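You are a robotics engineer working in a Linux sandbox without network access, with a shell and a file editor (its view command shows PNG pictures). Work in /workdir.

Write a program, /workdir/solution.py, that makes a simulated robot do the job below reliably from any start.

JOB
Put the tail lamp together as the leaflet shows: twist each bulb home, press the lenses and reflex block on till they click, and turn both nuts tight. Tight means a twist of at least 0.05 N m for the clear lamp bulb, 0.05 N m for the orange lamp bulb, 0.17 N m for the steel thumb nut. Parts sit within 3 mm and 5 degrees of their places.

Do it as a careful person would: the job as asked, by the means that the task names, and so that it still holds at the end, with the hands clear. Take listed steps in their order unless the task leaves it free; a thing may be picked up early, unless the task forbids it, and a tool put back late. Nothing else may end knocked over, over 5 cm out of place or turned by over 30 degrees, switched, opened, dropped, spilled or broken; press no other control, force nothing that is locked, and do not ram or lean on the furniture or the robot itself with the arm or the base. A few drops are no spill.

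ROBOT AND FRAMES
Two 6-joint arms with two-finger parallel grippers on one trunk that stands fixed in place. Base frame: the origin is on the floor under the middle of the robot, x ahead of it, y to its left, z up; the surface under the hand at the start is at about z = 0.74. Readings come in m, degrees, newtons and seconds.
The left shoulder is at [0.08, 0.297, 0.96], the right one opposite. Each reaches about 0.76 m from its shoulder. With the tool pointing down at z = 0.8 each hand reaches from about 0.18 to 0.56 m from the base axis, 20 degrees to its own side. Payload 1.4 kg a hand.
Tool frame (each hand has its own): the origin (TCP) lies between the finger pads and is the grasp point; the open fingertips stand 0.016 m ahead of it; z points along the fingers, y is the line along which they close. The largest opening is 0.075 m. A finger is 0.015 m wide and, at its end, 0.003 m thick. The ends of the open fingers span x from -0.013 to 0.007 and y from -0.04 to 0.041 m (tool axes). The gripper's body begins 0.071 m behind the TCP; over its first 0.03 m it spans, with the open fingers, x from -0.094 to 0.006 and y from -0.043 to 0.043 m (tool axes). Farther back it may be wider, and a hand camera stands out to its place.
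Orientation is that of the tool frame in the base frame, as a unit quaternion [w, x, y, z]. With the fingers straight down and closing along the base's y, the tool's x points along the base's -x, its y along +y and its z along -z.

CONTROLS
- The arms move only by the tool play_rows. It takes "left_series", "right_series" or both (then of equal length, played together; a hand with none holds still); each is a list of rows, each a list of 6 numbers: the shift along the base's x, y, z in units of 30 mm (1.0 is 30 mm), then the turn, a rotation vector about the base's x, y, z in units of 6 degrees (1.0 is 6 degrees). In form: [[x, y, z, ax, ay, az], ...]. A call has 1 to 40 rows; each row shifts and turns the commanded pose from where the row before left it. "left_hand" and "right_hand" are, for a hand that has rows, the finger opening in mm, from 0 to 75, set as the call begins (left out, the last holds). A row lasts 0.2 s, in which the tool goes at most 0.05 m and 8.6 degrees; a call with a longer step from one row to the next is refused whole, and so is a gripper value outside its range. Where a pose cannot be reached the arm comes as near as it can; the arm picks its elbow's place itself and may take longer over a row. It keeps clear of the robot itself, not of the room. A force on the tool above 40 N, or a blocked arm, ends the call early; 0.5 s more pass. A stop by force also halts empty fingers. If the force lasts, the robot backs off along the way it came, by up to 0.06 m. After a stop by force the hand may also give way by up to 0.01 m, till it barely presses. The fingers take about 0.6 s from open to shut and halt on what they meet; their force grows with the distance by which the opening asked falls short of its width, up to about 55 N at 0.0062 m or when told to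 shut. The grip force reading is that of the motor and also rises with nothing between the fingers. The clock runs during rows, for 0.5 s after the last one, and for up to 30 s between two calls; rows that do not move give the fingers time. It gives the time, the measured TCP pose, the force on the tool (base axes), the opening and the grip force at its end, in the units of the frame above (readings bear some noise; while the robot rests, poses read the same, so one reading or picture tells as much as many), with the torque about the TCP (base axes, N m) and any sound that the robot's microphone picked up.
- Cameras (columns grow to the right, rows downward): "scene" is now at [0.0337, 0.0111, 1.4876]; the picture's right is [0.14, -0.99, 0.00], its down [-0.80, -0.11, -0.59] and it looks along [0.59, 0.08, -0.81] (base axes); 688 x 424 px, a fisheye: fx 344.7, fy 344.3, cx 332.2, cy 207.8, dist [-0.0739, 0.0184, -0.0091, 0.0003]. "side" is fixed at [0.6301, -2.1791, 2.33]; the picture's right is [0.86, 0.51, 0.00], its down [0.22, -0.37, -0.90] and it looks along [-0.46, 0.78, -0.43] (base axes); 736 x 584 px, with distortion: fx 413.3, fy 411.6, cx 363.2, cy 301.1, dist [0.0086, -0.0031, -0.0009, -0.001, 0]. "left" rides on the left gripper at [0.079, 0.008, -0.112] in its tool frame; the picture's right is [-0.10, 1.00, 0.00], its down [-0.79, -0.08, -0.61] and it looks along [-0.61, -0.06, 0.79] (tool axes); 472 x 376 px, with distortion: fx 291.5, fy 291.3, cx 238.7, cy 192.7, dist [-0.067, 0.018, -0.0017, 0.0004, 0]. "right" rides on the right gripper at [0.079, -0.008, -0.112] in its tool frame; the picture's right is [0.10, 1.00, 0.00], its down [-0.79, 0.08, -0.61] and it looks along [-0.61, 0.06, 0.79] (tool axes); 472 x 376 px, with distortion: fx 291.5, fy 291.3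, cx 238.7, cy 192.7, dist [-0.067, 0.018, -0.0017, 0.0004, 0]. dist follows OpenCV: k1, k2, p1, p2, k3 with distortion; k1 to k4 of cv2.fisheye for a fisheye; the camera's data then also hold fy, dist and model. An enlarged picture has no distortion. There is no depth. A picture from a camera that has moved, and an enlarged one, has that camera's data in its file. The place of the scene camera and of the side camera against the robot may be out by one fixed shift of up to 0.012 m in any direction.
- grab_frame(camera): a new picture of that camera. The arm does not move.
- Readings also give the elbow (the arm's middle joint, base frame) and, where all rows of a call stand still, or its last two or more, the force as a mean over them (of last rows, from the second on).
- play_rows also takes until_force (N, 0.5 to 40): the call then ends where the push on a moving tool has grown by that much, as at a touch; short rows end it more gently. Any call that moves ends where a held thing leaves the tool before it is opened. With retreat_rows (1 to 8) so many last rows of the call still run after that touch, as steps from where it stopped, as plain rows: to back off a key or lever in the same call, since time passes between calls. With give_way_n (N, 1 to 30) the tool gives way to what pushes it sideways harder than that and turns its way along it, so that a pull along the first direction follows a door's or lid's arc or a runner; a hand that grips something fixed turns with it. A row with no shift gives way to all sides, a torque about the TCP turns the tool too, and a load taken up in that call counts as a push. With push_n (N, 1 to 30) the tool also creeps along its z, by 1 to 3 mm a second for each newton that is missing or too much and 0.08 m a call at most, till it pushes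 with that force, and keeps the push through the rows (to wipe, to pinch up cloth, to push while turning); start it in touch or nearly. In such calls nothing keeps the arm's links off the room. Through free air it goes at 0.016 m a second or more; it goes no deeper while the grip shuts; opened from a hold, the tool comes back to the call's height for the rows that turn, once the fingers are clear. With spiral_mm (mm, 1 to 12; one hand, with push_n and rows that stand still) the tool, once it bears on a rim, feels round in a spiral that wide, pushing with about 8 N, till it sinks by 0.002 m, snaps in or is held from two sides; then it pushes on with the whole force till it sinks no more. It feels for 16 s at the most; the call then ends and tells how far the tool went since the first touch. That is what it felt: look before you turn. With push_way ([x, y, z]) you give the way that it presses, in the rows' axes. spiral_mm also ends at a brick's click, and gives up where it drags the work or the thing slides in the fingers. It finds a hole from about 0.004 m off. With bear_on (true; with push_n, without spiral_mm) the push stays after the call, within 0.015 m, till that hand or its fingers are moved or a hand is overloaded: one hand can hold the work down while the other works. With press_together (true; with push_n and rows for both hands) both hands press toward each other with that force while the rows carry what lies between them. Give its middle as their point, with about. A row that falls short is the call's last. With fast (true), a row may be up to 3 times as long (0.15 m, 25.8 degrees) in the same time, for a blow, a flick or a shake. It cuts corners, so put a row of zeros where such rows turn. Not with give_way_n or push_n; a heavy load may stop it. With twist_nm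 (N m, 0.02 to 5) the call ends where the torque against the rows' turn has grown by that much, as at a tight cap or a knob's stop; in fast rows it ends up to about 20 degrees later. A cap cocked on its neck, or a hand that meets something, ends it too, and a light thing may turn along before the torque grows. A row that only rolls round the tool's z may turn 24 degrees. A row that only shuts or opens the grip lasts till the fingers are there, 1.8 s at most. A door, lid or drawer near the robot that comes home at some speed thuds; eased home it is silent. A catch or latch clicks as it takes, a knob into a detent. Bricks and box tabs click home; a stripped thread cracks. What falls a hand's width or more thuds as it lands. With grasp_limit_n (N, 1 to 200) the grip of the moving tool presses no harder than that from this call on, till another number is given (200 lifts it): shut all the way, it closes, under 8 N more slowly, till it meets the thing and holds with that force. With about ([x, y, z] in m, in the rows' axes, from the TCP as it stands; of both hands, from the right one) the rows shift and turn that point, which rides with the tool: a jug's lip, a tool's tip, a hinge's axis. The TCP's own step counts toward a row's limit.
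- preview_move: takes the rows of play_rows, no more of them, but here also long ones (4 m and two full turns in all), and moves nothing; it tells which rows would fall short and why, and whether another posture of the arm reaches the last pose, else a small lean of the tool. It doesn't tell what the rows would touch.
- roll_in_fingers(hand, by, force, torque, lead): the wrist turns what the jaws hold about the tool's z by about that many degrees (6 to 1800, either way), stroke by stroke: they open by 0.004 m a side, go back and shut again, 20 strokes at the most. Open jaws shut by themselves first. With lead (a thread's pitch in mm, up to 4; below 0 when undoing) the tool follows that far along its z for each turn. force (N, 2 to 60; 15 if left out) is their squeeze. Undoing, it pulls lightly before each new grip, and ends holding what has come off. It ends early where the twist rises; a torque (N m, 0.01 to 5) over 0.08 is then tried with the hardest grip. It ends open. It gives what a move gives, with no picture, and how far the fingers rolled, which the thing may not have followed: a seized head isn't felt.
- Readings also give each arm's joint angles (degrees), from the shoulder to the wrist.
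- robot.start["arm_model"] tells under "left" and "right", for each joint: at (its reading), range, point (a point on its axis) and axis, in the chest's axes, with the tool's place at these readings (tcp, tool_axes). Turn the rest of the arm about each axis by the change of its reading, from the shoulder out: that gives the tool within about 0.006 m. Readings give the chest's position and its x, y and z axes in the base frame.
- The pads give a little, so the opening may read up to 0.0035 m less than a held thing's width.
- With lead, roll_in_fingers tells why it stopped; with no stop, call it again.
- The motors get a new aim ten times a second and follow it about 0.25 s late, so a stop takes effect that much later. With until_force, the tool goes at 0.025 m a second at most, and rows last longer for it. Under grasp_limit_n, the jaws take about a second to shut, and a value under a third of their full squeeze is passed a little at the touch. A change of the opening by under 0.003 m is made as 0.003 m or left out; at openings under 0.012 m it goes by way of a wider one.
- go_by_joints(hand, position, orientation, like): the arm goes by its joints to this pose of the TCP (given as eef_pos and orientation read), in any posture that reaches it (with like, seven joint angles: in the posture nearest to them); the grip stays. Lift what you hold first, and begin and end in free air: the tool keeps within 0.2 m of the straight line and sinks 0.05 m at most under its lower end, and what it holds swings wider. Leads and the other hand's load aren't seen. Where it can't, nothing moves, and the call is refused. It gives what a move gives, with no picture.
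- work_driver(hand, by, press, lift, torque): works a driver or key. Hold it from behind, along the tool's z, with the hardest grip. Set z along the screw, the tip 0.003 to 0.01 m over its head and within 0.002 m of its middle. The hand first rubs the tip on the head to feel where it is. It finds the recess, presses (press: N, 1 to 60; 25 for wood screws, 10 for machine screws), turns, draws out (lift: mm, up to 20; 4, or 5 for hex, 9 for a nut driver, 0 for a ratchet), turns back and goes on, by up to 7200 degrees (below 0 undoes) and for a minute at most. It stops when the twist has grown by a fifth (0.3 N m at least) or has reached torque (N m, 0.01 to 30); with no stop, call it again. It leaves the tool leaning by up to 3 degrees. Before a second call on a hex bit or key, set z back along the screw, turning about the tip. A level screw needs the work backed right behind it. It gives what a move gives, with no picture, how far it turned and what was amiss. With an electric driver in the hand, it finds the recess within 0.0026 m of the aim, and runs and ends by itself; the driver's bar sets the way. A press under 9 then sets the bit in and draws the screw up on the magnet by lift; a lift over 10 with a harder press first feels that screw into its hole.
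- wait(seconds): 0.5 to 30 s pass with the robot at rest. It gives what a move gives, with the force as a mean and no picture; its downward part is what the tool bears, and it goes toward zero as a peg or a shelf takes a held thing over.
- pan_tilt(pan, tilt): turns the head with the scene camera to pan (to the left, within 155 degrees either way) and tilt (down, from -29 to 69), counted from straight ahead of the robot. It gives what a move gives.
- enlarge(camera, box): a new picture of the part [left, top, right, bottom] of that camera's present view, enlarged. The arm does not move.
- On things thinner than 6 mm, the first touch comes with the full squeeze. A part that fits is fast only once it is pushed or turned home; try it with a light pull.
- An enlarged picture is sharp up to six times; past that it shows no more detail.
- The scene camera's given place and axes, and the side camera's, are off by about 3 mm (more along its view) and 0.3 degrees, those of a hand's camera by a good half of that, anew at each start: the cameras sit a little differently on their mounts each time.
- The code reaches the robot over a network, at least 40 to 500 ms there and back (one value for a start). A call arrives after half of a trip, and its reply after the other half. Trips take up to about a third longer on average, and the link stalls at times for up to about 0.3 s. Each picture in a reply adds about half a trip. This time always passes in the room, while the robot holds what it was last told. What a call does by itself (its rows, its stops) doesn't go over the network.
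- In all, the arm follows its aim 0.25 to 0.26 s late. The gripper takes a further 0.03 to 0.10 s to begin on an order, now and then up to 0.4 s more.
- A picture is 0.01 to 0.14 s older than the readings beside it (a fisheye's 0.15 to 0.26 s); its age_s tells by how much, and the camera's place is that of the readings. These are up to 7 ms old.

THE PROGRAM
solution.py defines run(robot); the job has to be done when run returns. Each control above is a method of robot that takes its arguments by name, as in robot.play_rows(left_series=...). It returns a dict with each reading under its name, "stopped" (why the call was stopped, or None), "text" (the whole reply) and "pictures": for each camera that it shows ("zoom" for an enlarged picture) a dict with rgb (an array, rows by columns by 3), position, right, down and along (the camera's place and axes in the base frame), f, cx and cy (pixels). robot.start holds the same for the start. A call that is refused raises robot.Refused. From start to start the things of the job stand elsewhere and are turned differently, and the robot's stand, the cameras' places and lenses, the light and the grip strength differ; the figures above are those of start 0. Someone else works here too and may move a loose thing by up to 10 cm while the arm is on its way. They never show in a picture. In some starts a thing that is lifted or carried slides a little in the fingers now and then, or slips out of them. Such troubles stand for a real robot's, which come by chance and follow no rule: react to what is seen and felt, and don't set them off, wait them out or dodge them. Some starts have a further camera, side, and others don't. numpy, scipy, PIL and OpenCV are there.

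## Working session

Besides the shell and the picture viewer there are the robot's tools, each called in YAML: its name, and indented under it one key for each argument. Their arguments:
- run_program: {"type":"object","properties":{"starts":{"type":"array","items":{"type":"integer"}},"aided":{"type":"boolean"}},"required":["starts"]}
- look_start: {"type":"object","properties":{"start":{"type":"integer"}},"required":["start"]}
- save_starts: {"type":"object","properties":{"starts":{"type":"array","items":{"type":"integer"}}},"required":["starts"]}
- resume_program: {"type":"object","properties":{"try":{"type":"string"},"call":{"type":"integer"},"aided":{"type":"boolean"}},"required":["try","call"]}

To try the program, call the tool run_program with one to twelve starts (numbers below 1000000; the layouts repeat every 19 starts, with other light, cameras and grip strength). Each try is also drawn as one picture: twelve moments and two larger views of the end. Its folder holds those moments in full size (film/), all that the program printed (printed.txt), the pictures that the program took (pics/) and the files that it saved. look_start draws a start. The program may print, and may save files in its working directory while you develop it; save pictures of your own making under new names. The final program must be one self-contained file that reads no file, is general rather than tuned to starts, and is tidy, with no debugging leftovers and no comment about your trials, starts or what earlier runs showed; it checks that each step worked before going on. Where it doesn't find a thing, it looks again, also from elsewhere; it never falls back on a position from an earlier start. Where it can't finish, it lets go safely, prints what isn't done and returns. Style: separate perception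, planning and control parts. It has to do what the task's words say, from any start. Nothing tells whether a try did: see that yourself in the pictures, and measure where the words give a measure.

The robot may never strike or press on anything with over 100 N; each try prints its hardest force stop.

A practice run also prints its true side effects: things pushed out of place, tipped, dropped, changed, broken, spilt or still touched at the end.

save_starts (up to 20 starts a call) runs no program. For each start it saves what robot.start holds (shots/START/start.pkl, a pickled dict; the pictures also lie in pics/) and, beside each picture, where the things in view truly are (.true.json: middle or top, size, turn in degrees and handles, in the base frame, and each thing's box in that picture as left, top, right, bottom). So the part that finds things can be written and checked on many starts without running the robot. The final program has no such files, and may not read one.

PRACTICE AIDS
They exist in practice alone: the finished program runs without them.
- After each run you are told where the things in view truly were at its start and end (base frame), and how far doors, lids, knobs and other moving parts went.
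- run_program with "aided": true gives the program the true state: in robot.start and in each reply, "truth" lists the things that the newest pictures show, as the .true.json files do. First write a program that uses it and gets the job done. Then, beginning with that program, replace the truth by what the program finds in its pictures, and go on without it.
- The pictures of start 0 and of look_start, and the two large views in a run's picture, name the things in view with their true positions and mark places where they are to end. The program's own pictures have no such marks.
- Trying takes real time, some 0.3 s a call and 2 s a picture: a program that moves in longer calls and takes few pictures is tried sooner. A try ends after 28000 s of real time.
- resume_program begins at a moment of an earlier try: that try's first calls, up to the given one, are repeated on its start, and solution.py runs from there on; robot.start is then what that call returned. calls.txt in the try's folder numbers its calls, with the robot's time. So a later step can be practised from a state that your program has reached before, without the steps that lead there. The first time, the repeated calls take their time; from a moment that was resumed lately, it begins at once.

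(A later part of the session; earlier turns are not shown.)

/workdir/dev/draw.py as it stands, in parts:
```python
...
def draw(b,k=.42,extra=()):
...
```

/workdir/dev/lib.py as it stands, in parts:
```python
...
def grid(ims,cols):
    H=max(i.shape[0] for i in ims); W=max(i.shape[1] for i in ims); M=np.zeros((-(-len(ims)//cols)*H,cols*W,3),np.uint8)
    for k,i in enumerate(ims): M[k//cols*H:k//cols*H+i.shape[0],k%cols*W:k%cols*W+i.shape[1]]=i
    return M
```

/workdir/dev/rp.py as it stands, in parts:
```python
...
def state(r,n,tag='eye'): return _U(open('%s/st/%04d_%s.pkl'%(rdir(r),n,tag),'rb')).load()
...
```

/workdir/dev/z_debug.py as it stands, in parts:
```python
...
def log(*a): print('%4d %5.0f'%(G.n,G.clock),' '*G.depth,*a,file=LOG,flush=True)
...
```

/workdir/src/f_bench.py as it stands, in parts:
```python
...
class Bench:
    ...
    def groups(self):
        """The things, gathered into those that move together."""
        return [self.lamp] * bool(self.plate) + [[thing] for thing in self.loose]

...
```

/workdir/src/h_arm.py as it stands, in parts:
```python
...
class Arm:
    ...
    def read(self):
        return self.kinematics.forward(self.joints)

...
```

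View /workdir/runs/033_start92/film.png

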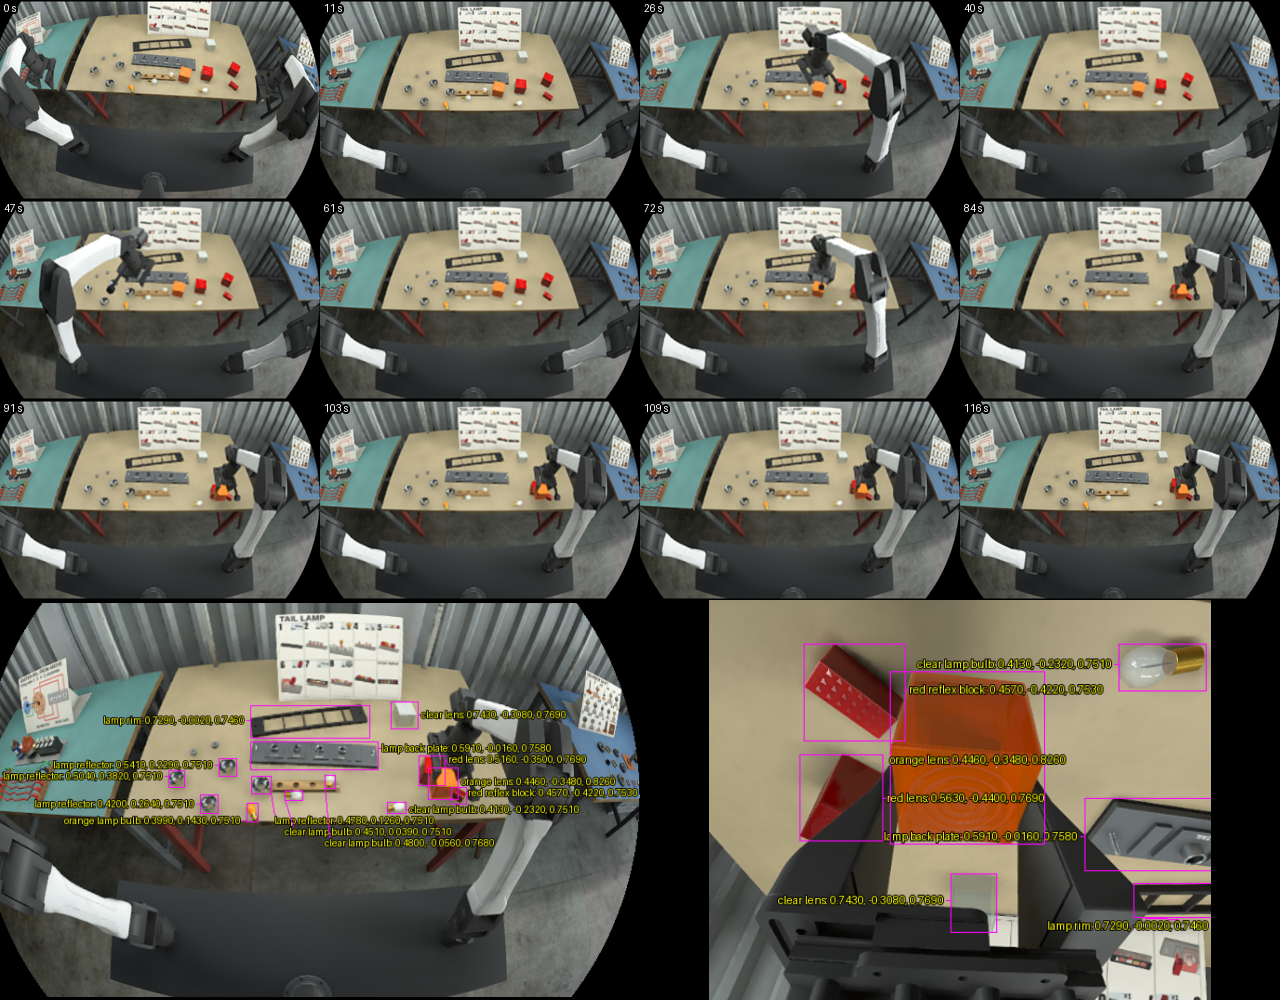

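```bash
cd /workdir; sed -n '272,283p' runs/033_start91/calls.txt | cut -c1-420; dev/lg 033:91 262 271; echo; dev/lg 033:91 355 371;  echo; dev/lg 033:88 173 232 'PICK|inspect|close_in|STIR|MOUTH'
```

```text
272 381.9 s play_rows
273 383.1 s play_rows
274 388.0 s play_rows
275 389.1 s play_rows
276 390.3 s play_rows
277 391.5 s play_rows
278 392.6 s play_rows
279 394.0 s play_rows
280 395.6 s play_rows
281 399.2 s play_rows
282 399.2 s enlarge
283 401.2 s play_rows
263 CHECK_SEATED left STOP bulb
264 locate l bulb x1 sup 0.87/0.88 n73 [0.5 -0.4 -1.7] [-0.2 -0. 0.1] slide [-0.1 0.2 -0.2 0.] T[-112.4 0.2 44.] tilt 0 est[-112.2 -0.1 43.7] 
265 TWIST right STOP bulb lean 10 76..-32
267 locate r plate x1 sup 0.93/0.90 n518 [-0.6 0.1 0.3] [0.1 -0.2 -0.1] slide [0.3 0.2 0. -0.1] 
269 locate r plate x1 sup 0.94/0.92 n553 [-0.1 -0.2 0.1] [0.1 -0. -0.1] slide [0. 0. 0. 0.] 
269 close_in -> [0.5 0.5 21.3] [0.3 0.2 0.4]
271 locate r plate x1 sup 0.90/0.87 n600 [0. -0.3 -0.] [-0. 0. -0.1] slide [0. 0.1 0. -0.] 
271 close_in -> [-1.1 -0.7 1.2] [0.1 0.2 0.2]

355 locate r plate x1 sup 0.90/0.85 n667 [-0.5 1.3 -0.9] [0.2 -0.3 -0.] slide [-0.3 0.4 0. -0.] 
357 locate r plate x1 sup 0.87/0.80 n661 [0. 0.1 0.1] [0.1 -0. -0.] slide [0.1 0. 0. -0.] 
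357 close_in -> [0.9 -0.3 21.5] [0.2 -0.1 -0.3]
359 locate r plate x1 sup 0.89/0.80 n632 [0.2 -0.9 2.] [-0.4 0.3 0.] slide [1.1 0.2 0. 0.] 
361 locate r plate x1 sup 0.89/0.80 n627 [0.1 0.2 0.3] [0. 0.1 0.1] slide [0.2 -0.1 0. -0.] 
361 close_in -> [1.3 0.1 0.6] [-0.5 0.1 -0.4]
364 !! stopped in row 11 (right hand): the torque grew by the amount asked; t []
367 stroke (True, 80) lag 1.8 op 23.8 [-0.17, -0.07, 0.36]
369 CHECK_SEATED right TAIL bulb
370 locate r bulb x5 sup 0.88/0.87 n44 [-0.7 0.4 -0.2] [0. -0. 0.] slide [-0.2 0. 0.4 0.] T[80.3 0.2 42.] tilt 0 est[80. -0.3 42.3] 

173 PICK right orange bulb [443.7 -73.8 751.4] lean 40 > -40 TURN bulb cost 8.8 q [29.9 33.2 127.6 -20.4 6.2 -7.5]
181 close_in -> [-0.2 -0. 23.6] [-0.2 -0.1 0.4]
187 close_in -> [0.3 0.4 -0.4] [0.2 0.2 -7.8]
190 inspect bulb x4 sup 0.78 [-1. 1.2 0.3] [-3.5 -5.7 -3.1] op 23.4 T[64.9 -108.9 35.] tilt 78 est[61.9 -110.4 37.5] 
193 inspect bulb x4 sup 0.68 [-0.2 -0.1 0.6] [0.3 0.8 0.2] op 23.4 T[-49. 1.1 79.] tilt 15 est[-47.9 -0.7 76.5] 
195 close_in -> [1.2 2.1 54.] [-0.2 0.3 0.4]
195 _PASS_MOUTH right
199 close_in -> [0.3 -0.7 3.1] [-0. -0.1 0.4]
202 inspect bulb x4 sup 0.75 [0.5 0.4 -0.4] [-1.1 1.5 -1.1] op 23.4 T[-49. 2.1 57.] tilt 14 est[-46.6 0.5 54.7] 
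202 _STIR right
209 inspect bulb x4 sup 0.75 [-0. 0.1 -0.2] [-0.4 -0.6 -0.3] op 23.4 T[-48. -0.8 56.] tilt 14 est[-46. -2.7 54.1] 
215 close_in -> [-0.4 -0.5 2.9] [0.1 -0.1 0.3]
218 inspect bulb x4 sup 0.69 [-0.1 -0.1 -0.1] [0.3 -1. 0.4] op 23.4 T[-51.1 3.1 57.] tilt 15 est[-49.3 1.4 55.] 
218 _STIR right
225 inspect bulb x4 sup 0.75 [-0.3 0. -0.2] [-0.2 -1.7 -0.1] op 23.2 T[-48. 0.2 56.] tilt 14 est[-46.3 -2.4 54.1] 
```

```bash
cd /workdir; cat dev/rp.py dev/replay.py; cat src/d_vision.py
```

```text
exec(open('/workdir/dev/lib.py').read())
import types
_shapes={('S',k):v for k,v in SHAPES.items()}; _shapes.update({('F',k):v for k,v in FINGERS.items()}); _shapes.update({('O',0):OPEN_FINGERS,('P',0):PALM})
class _U(pickle.Unpickler):
    def persistent_load(s,k): return None if k[0]=='R' else _shapes[k]
    def find_class(s,m,n): return globals()[n] if m=='sol' else super().find_class(m,n)
def rdir(r): return glob.glob('/workdir/runs/%s'%r.replace(':','_start'))[0]
def state(r,n,tag='eye'): return _U(open('%s/st/%04d_%s.pkl'%(rdir(r),n,tag),'rb')).load()
def picture(r,n):
    f=index(r)[n]; p=json.load(open(f)); p['rgb']=cv2.imread(f[:-4]+'png')[...,::-1]; return p
@functools.cache
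def index(r):
    ns=[int(l.split()[0]) for l in open(rdir(r)+'/calls.txt') if l.split()[-1]=='enlarge']; fs=sorted(glob.glob(rdir(r)+'/pics/*_zoom.json'),key=lambda f:int(os.path.basename(f).split('_')[0]))
    return dict(zip(ns[::-1],fs[::-1]))
def eye_at(r,n):
    """fitter, eye, args of the picture taken in call n"""
    f,e,a,k=state(r,n-1); p=picture(r,n); e.camera.view=lambda frame,*a,**k: View(p,frame); return f,e,a,k
def show(f,e,k=1.5):
    A=e.arm; v=e.view(); held=[A.held.at(A.tool@A.grip)] if A.held else []
    im=overlay(v,[t for t in f.bench.things if t is not A.held],A.screens()+held,k)
    return overlay(v,held,A.screens(),k,(0,0,255),im) if held else im
def kind_of(r,n):
    return next(l.split()[2] for l in open(rdir(r)+'/log.txt') if l[:4].strip()==str(n) and l.split()[2] in('locate','inspect'))
def scene_at(r,n):
    """fitter whose overseer replays the pictures after call n"""
    f=state(r,n,'scene'); ks=iter(sorted(k for k in index(r) if k>n)); f.overseer.camera.view=lambda frame,*a,**k: View(picture(r,next(ks)),frame); return f
exec(open('/workdir/dev/rp.py').read())
if __name__=='__main__':
    ims=[]; r=sys.argv[1]; ns=[a for a in sys.argv[2:] if a.isdigit() or ':' in a]
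    for n in ns:
        if ':' in n: r=n; continue
        n=int(n); f,e,a,k=eye_at(r,n)
        try: getattr(e,kind_of(r,n))(*a,**k)
        except Mishap as m: print(n,m)
        sc=1.1 if len(ns)>2 else 1.5
        im=cv2.resize(np.ascontiguousarray(e.view().rgb[...,::-1]),None,fx=sc,fy=sc) if 'raw' in sys.argv else show(f,e,sc); cv2.putText(im,str(n),(5,20),0,.6,(0,255,255),1); ims.append(im)
    cv2.imwrite('/workdir/view/a.png',grid(ims,min(3,len(ims))))
# =============================================================================
# Perception: pictures, and laying the shapes' edges onto them
# =============================================================================

OPPONENTS = np.array([[1 / 3, 1 / 3, 1 / 3], [0.6, -0.6, 0.0], [0.4, 0.4, -0.8]], np.float32)
PLAIN_EDGE = 0.02       # the contrast at which an edge is as likely as not
EDGE_NOISE = 1.5        # pixels, for each point of an edge


class View:
    """A picture without distortion, and the pose of its camera (axes: right, down, along)."""

    def __init__(self, picture, frame):
        self.rgb, self.frame = picture["rgb"], frame
        self.focal, self.centre = picture["f"], np.array([picture["cx"], picture["cy"]])
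        self.size = np.array(self.rgb.shape[1::-1])
        self.smooth = cv2.GaussianBlur(self.rgb.astype(np.float32), (0, 0), 0.7)

    @property
    def eye(self):
        return self.frame[:3, 3]

    def project(self, points):
        local = carry(inverse(self.frame), points)
        depth = np.maximum(local[..., 2], 1e-4)
        return self.centre + self.focal * local[..., :2] / depth[..., None], depth

    def contains(self, pixels, border=3):
        return np.all((pixels > border) & (pixels < self.size - 1 - border), axis=-1)

    def may_show(self, thing):
        pixel, depth = self.project(thing.middle)
        return depth < thing.shape.radius or self.contains(pixel, -1.5 * self.focal * thing.shape.radius / depth)

    def colours(self, pixels):
        return cv2.remap(self.smooth, pixels.astype(np.float32), None, cv2.INTER_LINEAR,
                         borderMode=cv2.BORDER_REPLICATE)

    def contrast(self, pixels, normals, reach):
        """Edge strength at whole steps from -reach to reach along each normal."""
        lines = pixels[:, None] + np.arange(-reach - 1, reach + 2)[:, None] * normals[:, None]
        along = normals[:, None, ::-1] * [1.3, -1.3]
        colour = (self.colours(lines - along) + self.colours(lines) + self.colours(lines + along)) / 3
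        slope = (colour[:, 2:] - colour[:, :-2]) @ OPPONENTS.T / 2
        level = cv2.blur(colour.mean(-1), (15, 1))[:, 1:-1]
        return np.linalg.norm(slope, axis=-1) / (level + 30)


class Outline:
    """The edge points that some things, each carried by a motion, should show in a view."""

    def __init__(self, view, things, screens=(), motions=None, spacing=3.0):
        self.view, self.things, self.motions = view, things, motions or [np.eye(4)] * len(things)
        placed = [thing.at(motion @ thing.frame) for thing, motion in zip(things, self.motions)]
        rows = [np.zeros((0, 8))]
        for index, thing in enumerate(placed):
            if not view.may_show(thing):
                continue
            points, normals, weights, lengths = thing.shape.contours(carry(inverse(thing.frame), view.eye))
            points, normals = carry(thing.frame, points), normals @ thing.frame[:3, :3].T
            pixels, depth = view.project(points)
            steps = np.cumsum(np.minimum(lengths * view.focal / depth / spacing, 1))
            keep = (np.diff(np.floor(steps), prepend=0) > 0) & view.contains(pixels) & (depth > 0.03)
            row = np.column_stack([points, normals, weights, np.full(len(points), index)])[keep]
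            rows.append(row[~thing.hides(view.eye, row[:, :3], -0.8 * MM)])
        rows = np.vstack(rows)
        for index, thing in enumerate([*placed, *screens]):
            rows = rows[~thing.hides(view.eye, rows[:, :3], thing.swell, among=rows[:, 7] != index)]
        self.points, self.planes, self.weights = rows[:, :3], rows[:, 3:6], rows[:, 6]
        self.owners = rows[:, 7].astype(int)
        flat = self.planes @ view.frame[:3, :2]
        self.normals = flat / np.linalg.norm(flat, axis=1, keepdims=True)
        self.scale = view.focal / view.project(self.points)[1] / np.linalg.norm(flat, axis=1)

    def jacobian(self, pivot):
        """Pixels that each point moves across its edge for a small shift and turn about the pivot."""
        return np.hstack([self.planes, np.cross(self.points - pivot, self.planes)]) * self.scale[:, None]

    def contrast(self, reach, motions=None):
        """Edge strength across each point, with the things carried by other motions if these are given."""
        points = self.points
        if motions:
            steps = np.array([new @ inverse(old) for new, old in zip(motions, self.motions)])[self.owners]
            points = np.einsum("nij,nj->ni", steps[:, :3, :3], points) + steps[:, :3, 3]
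        return self.view.contrast(self.view.project(points)[0], self.normals, reach)


def spread(shift, angle, axes=None):
    """Covariance of a pose from the deviations of its shift and turn, along these axes."""
    basis = np.kron(np.eye(2), np.eye(3) if axes is None else axes)
    return basis @ np.diag(np.r_[np.ones(3) * shift, np.ones(3) * angle] ** 2) @ basis.T


def small_motion(step, pivot):
    return shifted(turned(np.eye(4), step[3:], pivot), step[:3])


def edge_peaks(contrast):
    """How sure an edge is at each inner step of the profiles (0 to 1), and its exact place."""
    before, here, after = contrast[:, :-2], contrast[:, 1:-1], contrast[:, 2:]
    sure = np.where((here >= before) & (here > after), here ** 2 / (here ** 2 + PLAIN_EDGE ** 2), 0)
    reach = here.shape[1] // 2
    fraction = 0.5 * (after - before) / np.maximum(2 * here - before - after, 1e-6)
    return sure, np.arange(-reach, reach + 1) + np.clip(fraction, -0.5, 0.5)


class Leeway:
    """How some things may lie otherwise than thought: the covariance of their common motion about a pivot.

    A fit leaves the motion that it found in state, in deviations of that covariance."""

    def __init__(self, things, pivot, covariance):
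        values, vectors = np.linalg.eigh(covariance)
        free = values > 1e-12
        self.things, self.pivot = things, np.array(pivot)
        self.root = vectors[:, free] * np.sqrt(values[free])
        self.state = np.zeros(free.sum())

    @property
    def motion(self):
        return small_motion(self.root @ self.state, self.pivot)

    @property
    def surprise(self):
        return np.linalg.norm(self.state)

    def jacobian(self, outline):
        moved = np.array([thing in self.things for thing in outline.things])
        return outline.jacobian(self.pivot) * moved[outline.owners, None]

    def apply(self):
        for thing in self.things:
            thing.frame = self.motion @ thing.frame


def sliding(things, shift, angle):
    """Leeway of things that stay level."""
    return Leeway(things, things[0].middle, spread([shift, shift, 0], [0, 0, angle]))


@dataclass
class Fit:
    information: np.ndarray     # what the picture tells about the motion of the first leeway
    matched: dict               # for each thing, the weight of the edge points found
    expected: dict              # and of those looked for

    def sought(self, things=None):
        return sum(self.expected.get(thing, 0) for thing in things or self.expected)

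    def support(self, things=None):
        return sum(self.matched.get(thing, 0) for thing in things or self.expected) / (self.sought(things) + 2)


def coarse_step(outline, leeway):
    """The best of many motions within a leeway."""
    moves, count = leeway.jacobian(outline) @ leeway.root, len(leeway.state)
    some = np.flatnonzero(moves.any(1))
    if len(some) < 8:
        return np.zeros(count)
    some = some[::len(some) // 300 + 1]
    moves, weights = moves[some].astype(np.float32), outline.weights[some] / outline.weights[some].sum()
    reach = int(np.clip(3 * np.percentile(np.linalg.norm(moves, axis=1), 80) + 3, 5, 70))
    sure = edge_peaks(outline.contrast(reach + 1)[some])[0] ** 2
    sizes, modes = np.linalg.eigh(moves.T @ (moves * weights[:, None]))
    sizes = np.sqrt(np.maximum(sizes, 1e-6))
    random = np.random.default_rng(0)
    best, width, starts = np.zeros((1, count)), 1.3 * sizes.max(), np.arange(len(moves)) * sure.shape[1]
    while True:
        blur = max(width / 4, 1.0)
        kernel = np.exp(-0.5 * (np.arange(-int(3 * blur), int(3 * blur) + 1) / blur) ** 2)
        padded = np.pad(sure, ((0, 0), (len(kernel) // 2,) * 2))
        soft = np.max([padded[:, i:i + sure.shape[1]] * k for i, k in enumerate(kernel)], axis=0)
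        soft[:, [0, -1]] = 0
        noise = random.normal(size=(250 * count, count)) * np.minimum(width / sizes, 1.3 if len(best) == 1 else 0.5)
        tries = np.vstack([best, best[random.integers(len(best), size=len(noise))] + noise @ modes.T])
        columns = np.clip(tries.astype(np.float32) @ moves.T + reach + 0.5, 0, 2 * reach).astype(np.int32)
        score = soft.ravel()[columns + starts] @ weights - 0.004 * np.sum(tries ** 2, 1)
        best = tries[np.argsort(-score)[:25]]
        if width < 2:
            return best[0]
        width /= 2


def align(view, things, screens, leeways, searches=1):
    """Uses the leeways to lay the things' edges onto those in the view; screens only hide.

    The first few leeways are searched widely, one after the other; the rest only follow near edges."""
    def motions():
        found = [(leeway.things, leeway.motion) for leeway in leeways]
        return [functools.reduce(np.matmul, [motion for moved, motion in found if thing in moved], np.eye(4))
                for thing in things]

    outline = Outline(view, things, screens, motions())
    for leeway in leeways[:searches]:
        leeway.state = leeway.state + coarse_step(outline, leeway)
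        outline = Outline(view, things, screens, motions())
    if len(outline.points) < 8:
        return Fit(np.zeros((6, 6)), {}, {})
    moves = np.hstack([leeway.jacobian(outline) @ leeway.root for leeway in leeways])
    ends = np.cumsum([len(leeway.state) for leeway in leeways])
    rows = np.arange(len(moves))
    for width in (3.0, 2.2, 1.6, 1.2, 0.9, 0.9, 0.9):
        contrast = outline.contrast(8, motions())
        sure, places = edge_peaks(contrast)
        choice = (sure * np.sqrt(contrast[:, 1:-1]) * np.exp(-0.5 * (places / (1.3 * width)) ** 2)).argmax(1)
        sure, offsets = sure[rows, choice], places[rows, choice]
        state, change = np.concatenate([leeway.state for leeway in leeways]), np.zeros(ends[-1])
        for _ in range(3):
            trust = outline.weights * sure * np.exp(-0.5 * ((offsets - moves @ change) / width) ** 2) / EDGE_NOISE ** 2
            change = np.linalg.solve(moves.T @ (moves * trust[:, None]) + np.eye(ends[-1]),
                                     moves.T @ (trust * offsets) - state)
        for leeway, part in zip(leeways, np.split(state + change, ends[:-1])):
            leeway.state = part

    first, others = (part * np.sqrt(trust)[:, None] for part in (leeways[0].jacobian(outline), moves[:, ends[0]:]))
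    shared = others.T @ first
    information = first.T @ first - shared.T @ np.linalg.solve(others.T @ others + np.eye(len(shared)), shared)
    found = outline.weights * np.minimum(sure / 0.4, 1) ** 2 * (np.abs(offsets - moves @ change) < 1.3)
    return Fit(information, *(dict(zip(things, np.bincount(outline.owners, weights, len(things))))
                              for weights in (found, outline.weights)))
```

```bash
cd /workdir; dev/lg 033:88 173 190; python dev/replay.py 033:88 175 183 187 190 193 202
```

```text
173 take_stock calls 2 missing [] head [31.4 -3.2 1481.] real 282 cpu 19
173 PICK right orange bulb [443.7 -73.8 751.4] lean 40 > -40 TURN bulb cost 8.8 q [29.9 33.2 127.6 -20.4 6.2 -7.5]
175 locate r bulb x1 sup 0.90/0.77 n97 [2.2 -1.5 -1.1] [0.4 0.3 0.3] slide [0.2 -0.1 0. -0.4] 
177 locate r bulb x1 sup 0.92/0.77 n99 [-0.1 0.7 0.3] [-0. 0.1 0.1] slide [0.3 -0.1 0. -0.6] 
179 locate r bulb x1 sup 0.93/0.79 n99 [0. -0.5 -0.] [0.1 0. -0.1] slide [0.1 -0.1 0. -0.8] 
181 locate r bulb x1 sup 0.91/0.80 n99 [-0.2 0.8 0.3] [0. -0.1 0.1] slide [-0.1 -0. 0. -0.3] 
181 close_in -> [-0.2 -0. 23.6] [-0.2 -0.1 0.4]
183 locate r bulb x1 sup 0.89/0.71 n100 [0.1 -0.3 0.2] [-0. -0.1 -0.] slide [-0.9 0.9 0. 8.4] 
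185 locate r bulb x1 sup 0.87/0.71 n102 [-0. 1.4 0.3] [-0. 0. 0.1] slide [0.6 -0.5 0. -6.1] 
187 locate r bulb x3 sup 0.88/0.72 n99 [-0.1 -1.1 -0.7] [-0. -0. -0.1] slide [-0.8 1.1 0. 8.1] 
187 close_in -> [0.3 0.4 -0.4] [0.2 0.2 -7.8]
190 inspect bulb x4 sup 0.78 [-1. 1.2 0.3] [-3.5 -5.7 -3.1] op 23.4 T[64.9 -108.9 35.] tilt 78 est[61.9 -110.4 37.5] 
190 INSERT right TURN bulb
```

View /workdir/view/a.png

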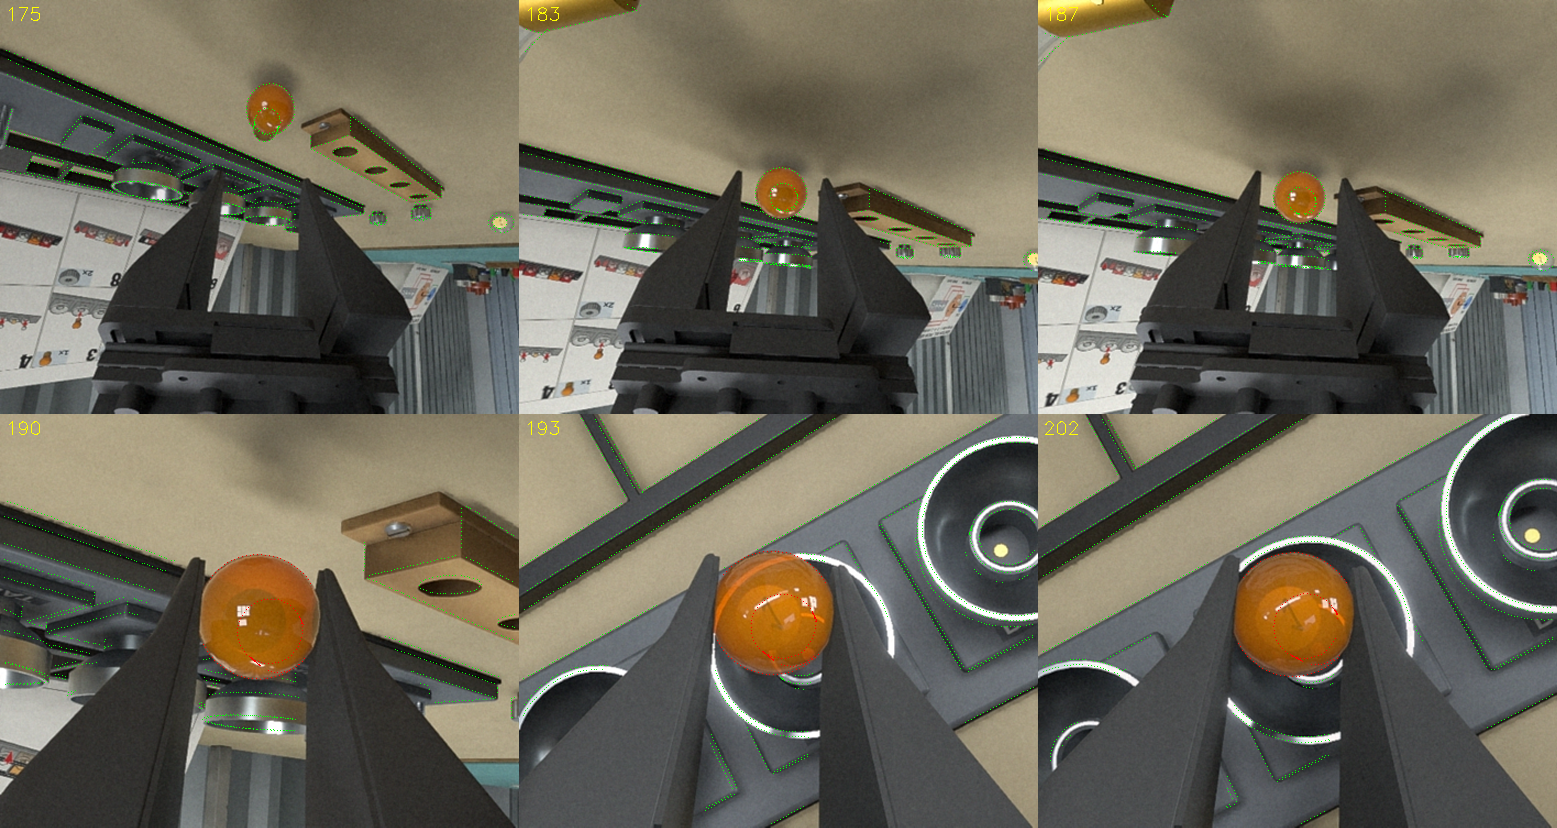

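```bash
cd /workdir; cat > /tmp/bulbstat.py <<'E'
import glob,re
for col in('orange','clear'):
  print(col)
  for d in sorted(glob.glob('runs/03[123]*')):
    cur=None;out=[]
    for l in open(d+'/log.txt'):
        if 'PICK' in l: cur=[] if col+' bulb' in l and 'bulb cost' in l else None
        if cur is not None and 'inspect' in l:
            m=re.search(r'x(\d) sup (\S+) \[.*?\] \[(.*?)\].*?(?:tilt (\d+))',l)
            if m: cur.append(m.groups())
            if len(cur)==2:
                r=[float(a)+float(b) for a,b in zip(cur[0][2].split(),cur[1][2].split())]
                out.append('x%s%s %s (%.0f %.0f %.0f) t%s'%(cur[0][0],cur[1][0],cur[0][1][1:],*r,cur[1][3])); cur=None
    print(d[-2:],' | '.join(out))
E
python /tmp/bulbstat.py; cat src/b_shapes.py | sed -n 1,75p; grep -n "class Thing" -A45 src/b_shapes.py
```

```text
orange
41 x31 .89 (0 0 0) t2
42 x11 .85 (0 0 -0) t0
46 x11 .91 (0 -0 0) t1
47 x11 .87 (-1 1 1) t1
52 x11 .89 (0 1 -0) t0
54 x11 .89 (0 -0 -0) t0
70 x11 .80 (0 -1 0) t1
74 x11 .84 (-0 -0 -0) t1
76 x11 .92 (-1 0 -0) t1
77 x11 .92 (-0 -0 -0) t1
78 x11 .91 (0 1 -0) t0
81 x11 .92 (1 0 0) t1
82 x11 .89 (0 -0 0) t1
83 x11 .87 (-0 0 -0) t0
86 
87 x11 .92 (-1 -0 -1) t1
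88 x44 .78 (-3 -5 -3) t15 | x11 .88 (0 -0 0) t1
90 x11 .91 (0 -3 -0) t4
91 x11 .93 (-0 -0 -0) t2
92 
94 x41 .65 (4 -0 4) t1
clear
41 x11 .81 (-1 -0 -1) t1 | x11 .95 (0 -1 0) t1 | x11 .89 (0 1 -0) t1
42 x11 .92 (0 1 -0) t1 | x11 .91 (-0 -1 -0) t1 | x11 .90 (0 0 0) t2
46 x11 .98 (0 -0 0) t1 | x11 .94 (0 0 -0) t0 | x11 .99 (0 -1 0) t1
47 x11 .91 (0 -0 0) t1 | x11 .88 (0 1 -0) t1 | x11 .91 (-1 0 1) t1
52 x11 .93 (-0 -2 0) t1
54 x11 .91 (-0 -0 -1) t0 | x11 .91 (0 1 0) t1
70 x11 .87 (0 -0 0) t1 | x11 .95 (-0 1 0) t0 | x11 .99 (-0 -1 0) t1
74 x11 .97 (0 0 0) t1 | x11 .92 (0 1 -0) t1 | x11 .91 (-0 -0 0) t0
76 x11 .91 (-0 0 -0) t1 | x11 .92 (-0 0 -0) t1 | x11 .93 (-0 -1 -0) t1
77 x11 .90 (0 -0 0) t1 | x14 .92 (0 -0 -0) t0 | x11 .94 (-0 -0 -0) t2
78 x11 .94 (1 -0 1) t1 | x11 .96 (0 -1 0) t1 | x11 .97 (-0 1 -0) t1
81 x11 .81 (0 -0 0) t2 | x11 .89 (0 -0 0) t1 | x11 .87 (1 -0 0) t1
82 x11 .93 (-0 0 -0) t2 | x11 .95 (-0 0 0) t1 | x11 .88 (0 0 -0) t0
83 x11 .88 (0 0 0) t0 | x11 .81 (-1 -0 -2) t1 | x11 .98 (0 -1 0) t1
86 
87 x11 .91 (0 -0 1) t2 | x11 .98 (0 -1 0) t1 | x11 .93 (-0 0 -0) t1
88 x11 .90 (0 -0 0) t1 | x11 .93 (0 0 -0) t0 | x11 .96 (1 -0 0) t1
90 x11 .93 (0 0 -0) t0 | x11 .97 (1 0 1) t1
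91 x14 .87 (-0 2 0) t0 | x11 .99 (0 -0 -0) t1 | x11 .94 (-0 -1 -0) t1
92 
94 x11 .97 (-0 4 -0) t3 | x11 .96 (0 -0 0) t0 | x11 .93 (-0 -1 -0) t1
# =============================================================================
# Shapes: edges for the cameras, convex solids for hiding and for collisions.
# Shapes are drawn in millimetres and kept in metres.
# =============================================================================


def passes_ball(eye, points, middle, radius):
    """Whether the line of sight to each point touches a ball."""
    rays, middle = points - eye, middle - eye
    lengths, along = np.einsum("ij,ij->i", rays, rays), rays @ middle
    share = np.minimum(np.maximum(along / lengths, 0), 1)
    return share * (share * lengths - 2 * along) + middle @ middle < radius ** 2


class Solid:
    """A convex body. One with an open top can be looked into from above, one of glass from anywhere."""

    def __init__(self, corners, open_top=False, glass=False):
        hull = ConvexHull(np.asarray(corners, float) * MM)
        self.corners = hull.points[hull.vertices]
        self.triangles = hull.points[hull.simplices]
        planes = np.unique(hull.equations.round(7), axis=0)
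        self.normals, self.offsets = planes[:, :3], planes[:, 3]
        self.middle = (self.corners.min(0) + self.corners.max(0)) / 2
        self.radius = np.linalg.norm(self.corners - self.middle, axis=1).max()
        self.open_top, self.glass = open_top, glass

    def hides(self, eye, points, swell):
        """Whether the body, swollen by so much, lies between the eye and each point."""
        hidden = np.zeros(len(points), bool)
        near = passes_ball(eye, points, self.middle, self.radius + 2 * abs(swell))
        if not near.any() or (self.glass and swell < 0):
            return hidden
        start = points[near] @ self.normals.T + self.offsets - swell
        slope = eye @ self.normals.T + self.offsets - swell - start
        cross = -start / np.where(slope == 0, 1e-12, slope)
        leaving = np.where(slope >= 0, cross, 1.0)
        entry = np.where(slope < 0, cross, 0.0).max(1).clip(0)
        blocked = entry < leaving.min(1)
        if self.open_top:
            blocked &= ~((entry == 0) & (self.normals[leaving.argmin(1), 2] > 0.99))
        hidden[near] = blocked
        return hidden

    def extent(self, way):
        """How far the body reaches from its middle along a direction."""
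        return (-(self.normals @ self.middle + self.offsets) / np.maximum(self.normals @ way, 1e-6)).min()

    def surface(self, spacing):
        """Points spread over the body's skin."""
        points = []
        for a, b, c in self.triangles:
            count = int(max(np.linalg.norm(b - a), np.linalg.norm(c - a)) / spacing * 2) + 1
            u, v = np.triu_indices(count + 1)
            points.append(a + np.outer(u / count, b - a) + np.outer(1 - v / count, c - a))
        points = np.vstack([self.corners] + points)
        first = np.unique(np.round(points / spacing), axis=0, return_index=True)[1]
        return np.vstack([self.corners, points[first[first >= len(self.corners)]]])


def box_corners(x, y, z):
    return list(itertools.product(x, y, z))


def round_corners(profile, x=0.0, count=12):
    """Corners of a body of revolution about an upright axis; the profile lists (radius, height)."""
    angles = np.arange(count) * 2 * np.pi / count
    return [(x + r * np.cos(a), r * np.sin(a), z) for r, z in profile for a in angles]


class Shape:
    """Edges, outlines and solids of a rigid thing."""

    def __init__(self):
        self.edges = np.zeros((0, 15))      # middle, tangent, two face normals, fillet, weight, length
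178:class Thing:
179-    """A shape at a place."""
180-    kind: str
181-    shape: Shape
182-    frame: np.ndarray
183-    swell: float = 1 * MM       # how much wider it may be than drawn, for what it hides
184-    colour: str = "grey"
185-    doubt: float = 1 * MM       # how far it may be from this place
186-
187-    @property
188-    def position(self):
189-        return self.frame[:3, 3]
190-
191-    @property
192-    def middle(self):
193-        return carry(self.frame, self.shape.middle)
194-
195-    @property
196-    def corners(self):
197-        return carry(self.frame, self.shape.corners)
198-
199-    def at(self, frame):
200-        return replace(self, frame=frame)
201-
202-    def hides(self, eye, points, swell, among=True):
203-        hidden = among & passes_ball(eye, points, self.middle, self.shape.radius + 2 * abs(swell))
204-        if hidden.any():
205-            back = inverse(self.frame)
206-            eye, points = carry(back, eye), carry(back, points[hidden])
207-            hidden[hidden] = np.any([solid.hides(eye, points, swell) for solid in self.shape.solids], axis=0)
208-        return hidden
```

```bash
cd /workdir; cat dev/draw.py | head -40; cat dev/plan_test.py; ls runs/033_start90/st | tail -5; ls runs/033_start90/film | tail -4
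```

```text
exec(open('/workdir/dev/plan_test.py').read().split("if __name__")[0])
COL=dict(grey=(110,110,110),red=(30,30,220),orange=(0,140,255),clear=(255,220,180),wood=(40,90,140))
def draw(b,k=.42,extra=()):
    im=np.full((int(900*k),int(1300*k),3),255,np.uint8)
    P=lambda p:(np.array([.62,.92])-np.asarray(p)[...,1::-1])*1000*k
    cv2.fillPoly(im,[P(b.table).astype(np.int32)],(200,225,235)); cv2.fillPoly(im,[P(b.leaflet).astype(np.int32)],(250,250,250))
    for y in (.3,-.3):
        for r in (.48,.63): cv2.circle(im,P([.06,y]).astype(int).tolist(),int(r*1000*k),(0,180,0),1)
    for t in sorted([*b.things,*extra],key=lambda t:t.corners[:,2].max()):
        for s in t.shape.solids:
            h=cv2.convexHull(P(carry(t.frame,s.corners)).astype(np.int32)); cv2.fillConvexPoly(im,h,COL[t.colour]); cv2.polylines(im,[h],True,(0,0,0),1)
    return im
if __name__=='__main__':
    ims=[]
    for s in [int(a) for a in sys.argv[1:]]:
        im=draw(bench_of(s)); cv2.putText(im,str(s),(5,25),0,.9,(0,0,0),2); ims.append(im)
    cv2.imwrite('view/a.png',grid(ims,3))
exec(open('/workdir/dev/lib.py').read())
class A:
    def __init__(s,side): s.side=side; s.kinematics=Kinematics(side); s.mirror=s.kinematics.mirror; s.solve=s.kinematics.solve; s.forward=s.kinematics.forward
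def lean(T): return round(float(np.arctan2(-T[2,0],-T[2,2])/DEG))
def bench_of(s):
    W=pickle.load(open(f'/workdir/data/w{s}.pkl','rb')); b=Bench(); b.table=W['table']; b.leaflet=W['leaflet']; b.things=[Thing(k,SHAPES[k],F,colour=c) for k,c,F in W['things']]; return b
arms=[A(s) for s in SIDES]
def play(s,b):
    out=[]; t0=time.time(); n=0; tm=0; P=Planner(b,arms)
    for step in b.steps:
        out.append('|'+step[0].kind[:2]); k=0
        while any(not x.thing for x in step):
            k+=1; t1=time.time(); h=P.prepare() or P.next_move([x for x in step if not x.thing]); tm=max(tm,time.time()-t1)
            if h is None or k>14:
                x=[x for x in step if not x.thing][0]; c=[t for t in b.loose if (t.kind,t.colour)==(x.kind,x.colour)]; out.append('NONE(%s%s)'%(x.name,c[0].middle[:2].round(2).tolist() if c else ' unseen'))
                if not c: break
                t=c[0]
            elif isinstance(h,Drag):
                t=h.thing; p=carry(t.frame@h.take,h.spot); a=(p-t.middle)*[1,1,0]*(t.kind=='rim'); t.frame=shifted(turned(t.frame,np.cross(a,h.pull)/(1.45*a@a+1e-9),p),h.pull); out.append('DRAG%.0f'%(np.linalg.norm(h.pull)*1e3)); continue
            else:
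                n+=1; t=h.thing; x=h.seat
                if t.kind!=step[0].kind: out.append('MOVE-%s%.0f'%(t.kind,np.linalg.norm(h.place[:3,3]-t.position)*1e3))
                elif V or max(lean(t.frame@h.take),lean(h.place@h.leave))>45 or (x and x.base=='plate' and h.cost>9) or abs(h.grasp.width-.048)<1e-4: out.append('%s%d>%d%s%s'%(h.arm.side[0].upper(),lean(t.frame@h.take),lean(h.place@h.leave),'t' if not x else 'k' if x.base=='rack' else '(%.0f)'%(h.cost-3),'E'*(abs(h.grasp.width-.048)<1e-4)))
                else: out[-1]+='.' if x and x.base=='plate' else 't'
                t.frame=h.place
            if x and x.base=='plate':
                x.thing=t; t.frame=b.place_of(x,x.levels.home)
                if t.kind in('bulb','nut'):
                    k_=plan_stroke(b,arms,t,*TWISTS[t.kind][:2]); out[-1]+=('~%d'%(round((k_.start-k_.end)/DEG)) if k_.start-k_.end<95*DEG else '') if k_ else '~NONE'
                if t.kind in('lens','block'):
                    k_=plan_press(b,arms,t,carry(t.frame,EZ*t.shape.corners[:,2].max())); out[-1]+='' if k_ else '!NONE'
    print(s,'%.0fs/%.0f'%(time.time()-t0,tm),n,*out,flush=True)
V='v' in sys.argv
if __name__=='__main__':
  for s in [int(a) for a in sys.argv[1:] if a.isdigit()] or range(19): play(s,bench_of(s))
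0459_state.pkl
0461_scene.pkl
0472_scene.pkl
0472_state.pkl
0474_scene.pkl
08_673s.png
09_727s.png
10_772s.png
11_804s.png
```

```bash
cd /workdir; cat > dev/ds.py <<'E'
# usage: ds.py run:start n ... : draws bench states
exec(open('/workdir/dev/draw.py').read().split("if __name__=='__main__':\n    ims")[0]); exec(open('/workdir/dev/rp.py').read().split('\n',1)[1])
if __name__=='__main__' and ':' in sys.argv[1]:
    ims=[]
    for a in sys.argv[1:]:
        if ':' in a: r=a; continue
        ims.append(draw(state(r,int(a),'state').bench,.55))
    cv2.imwrite('view/a.png',grid(ims,min(2,len(ims))))
E
ls runs/033_start86/st | grep state | tail -3; python dev/ds.py 033:90 472 033:86 276
```

```text
0248_state.pkl
0262_state.pkl
0276_state.pkl
```

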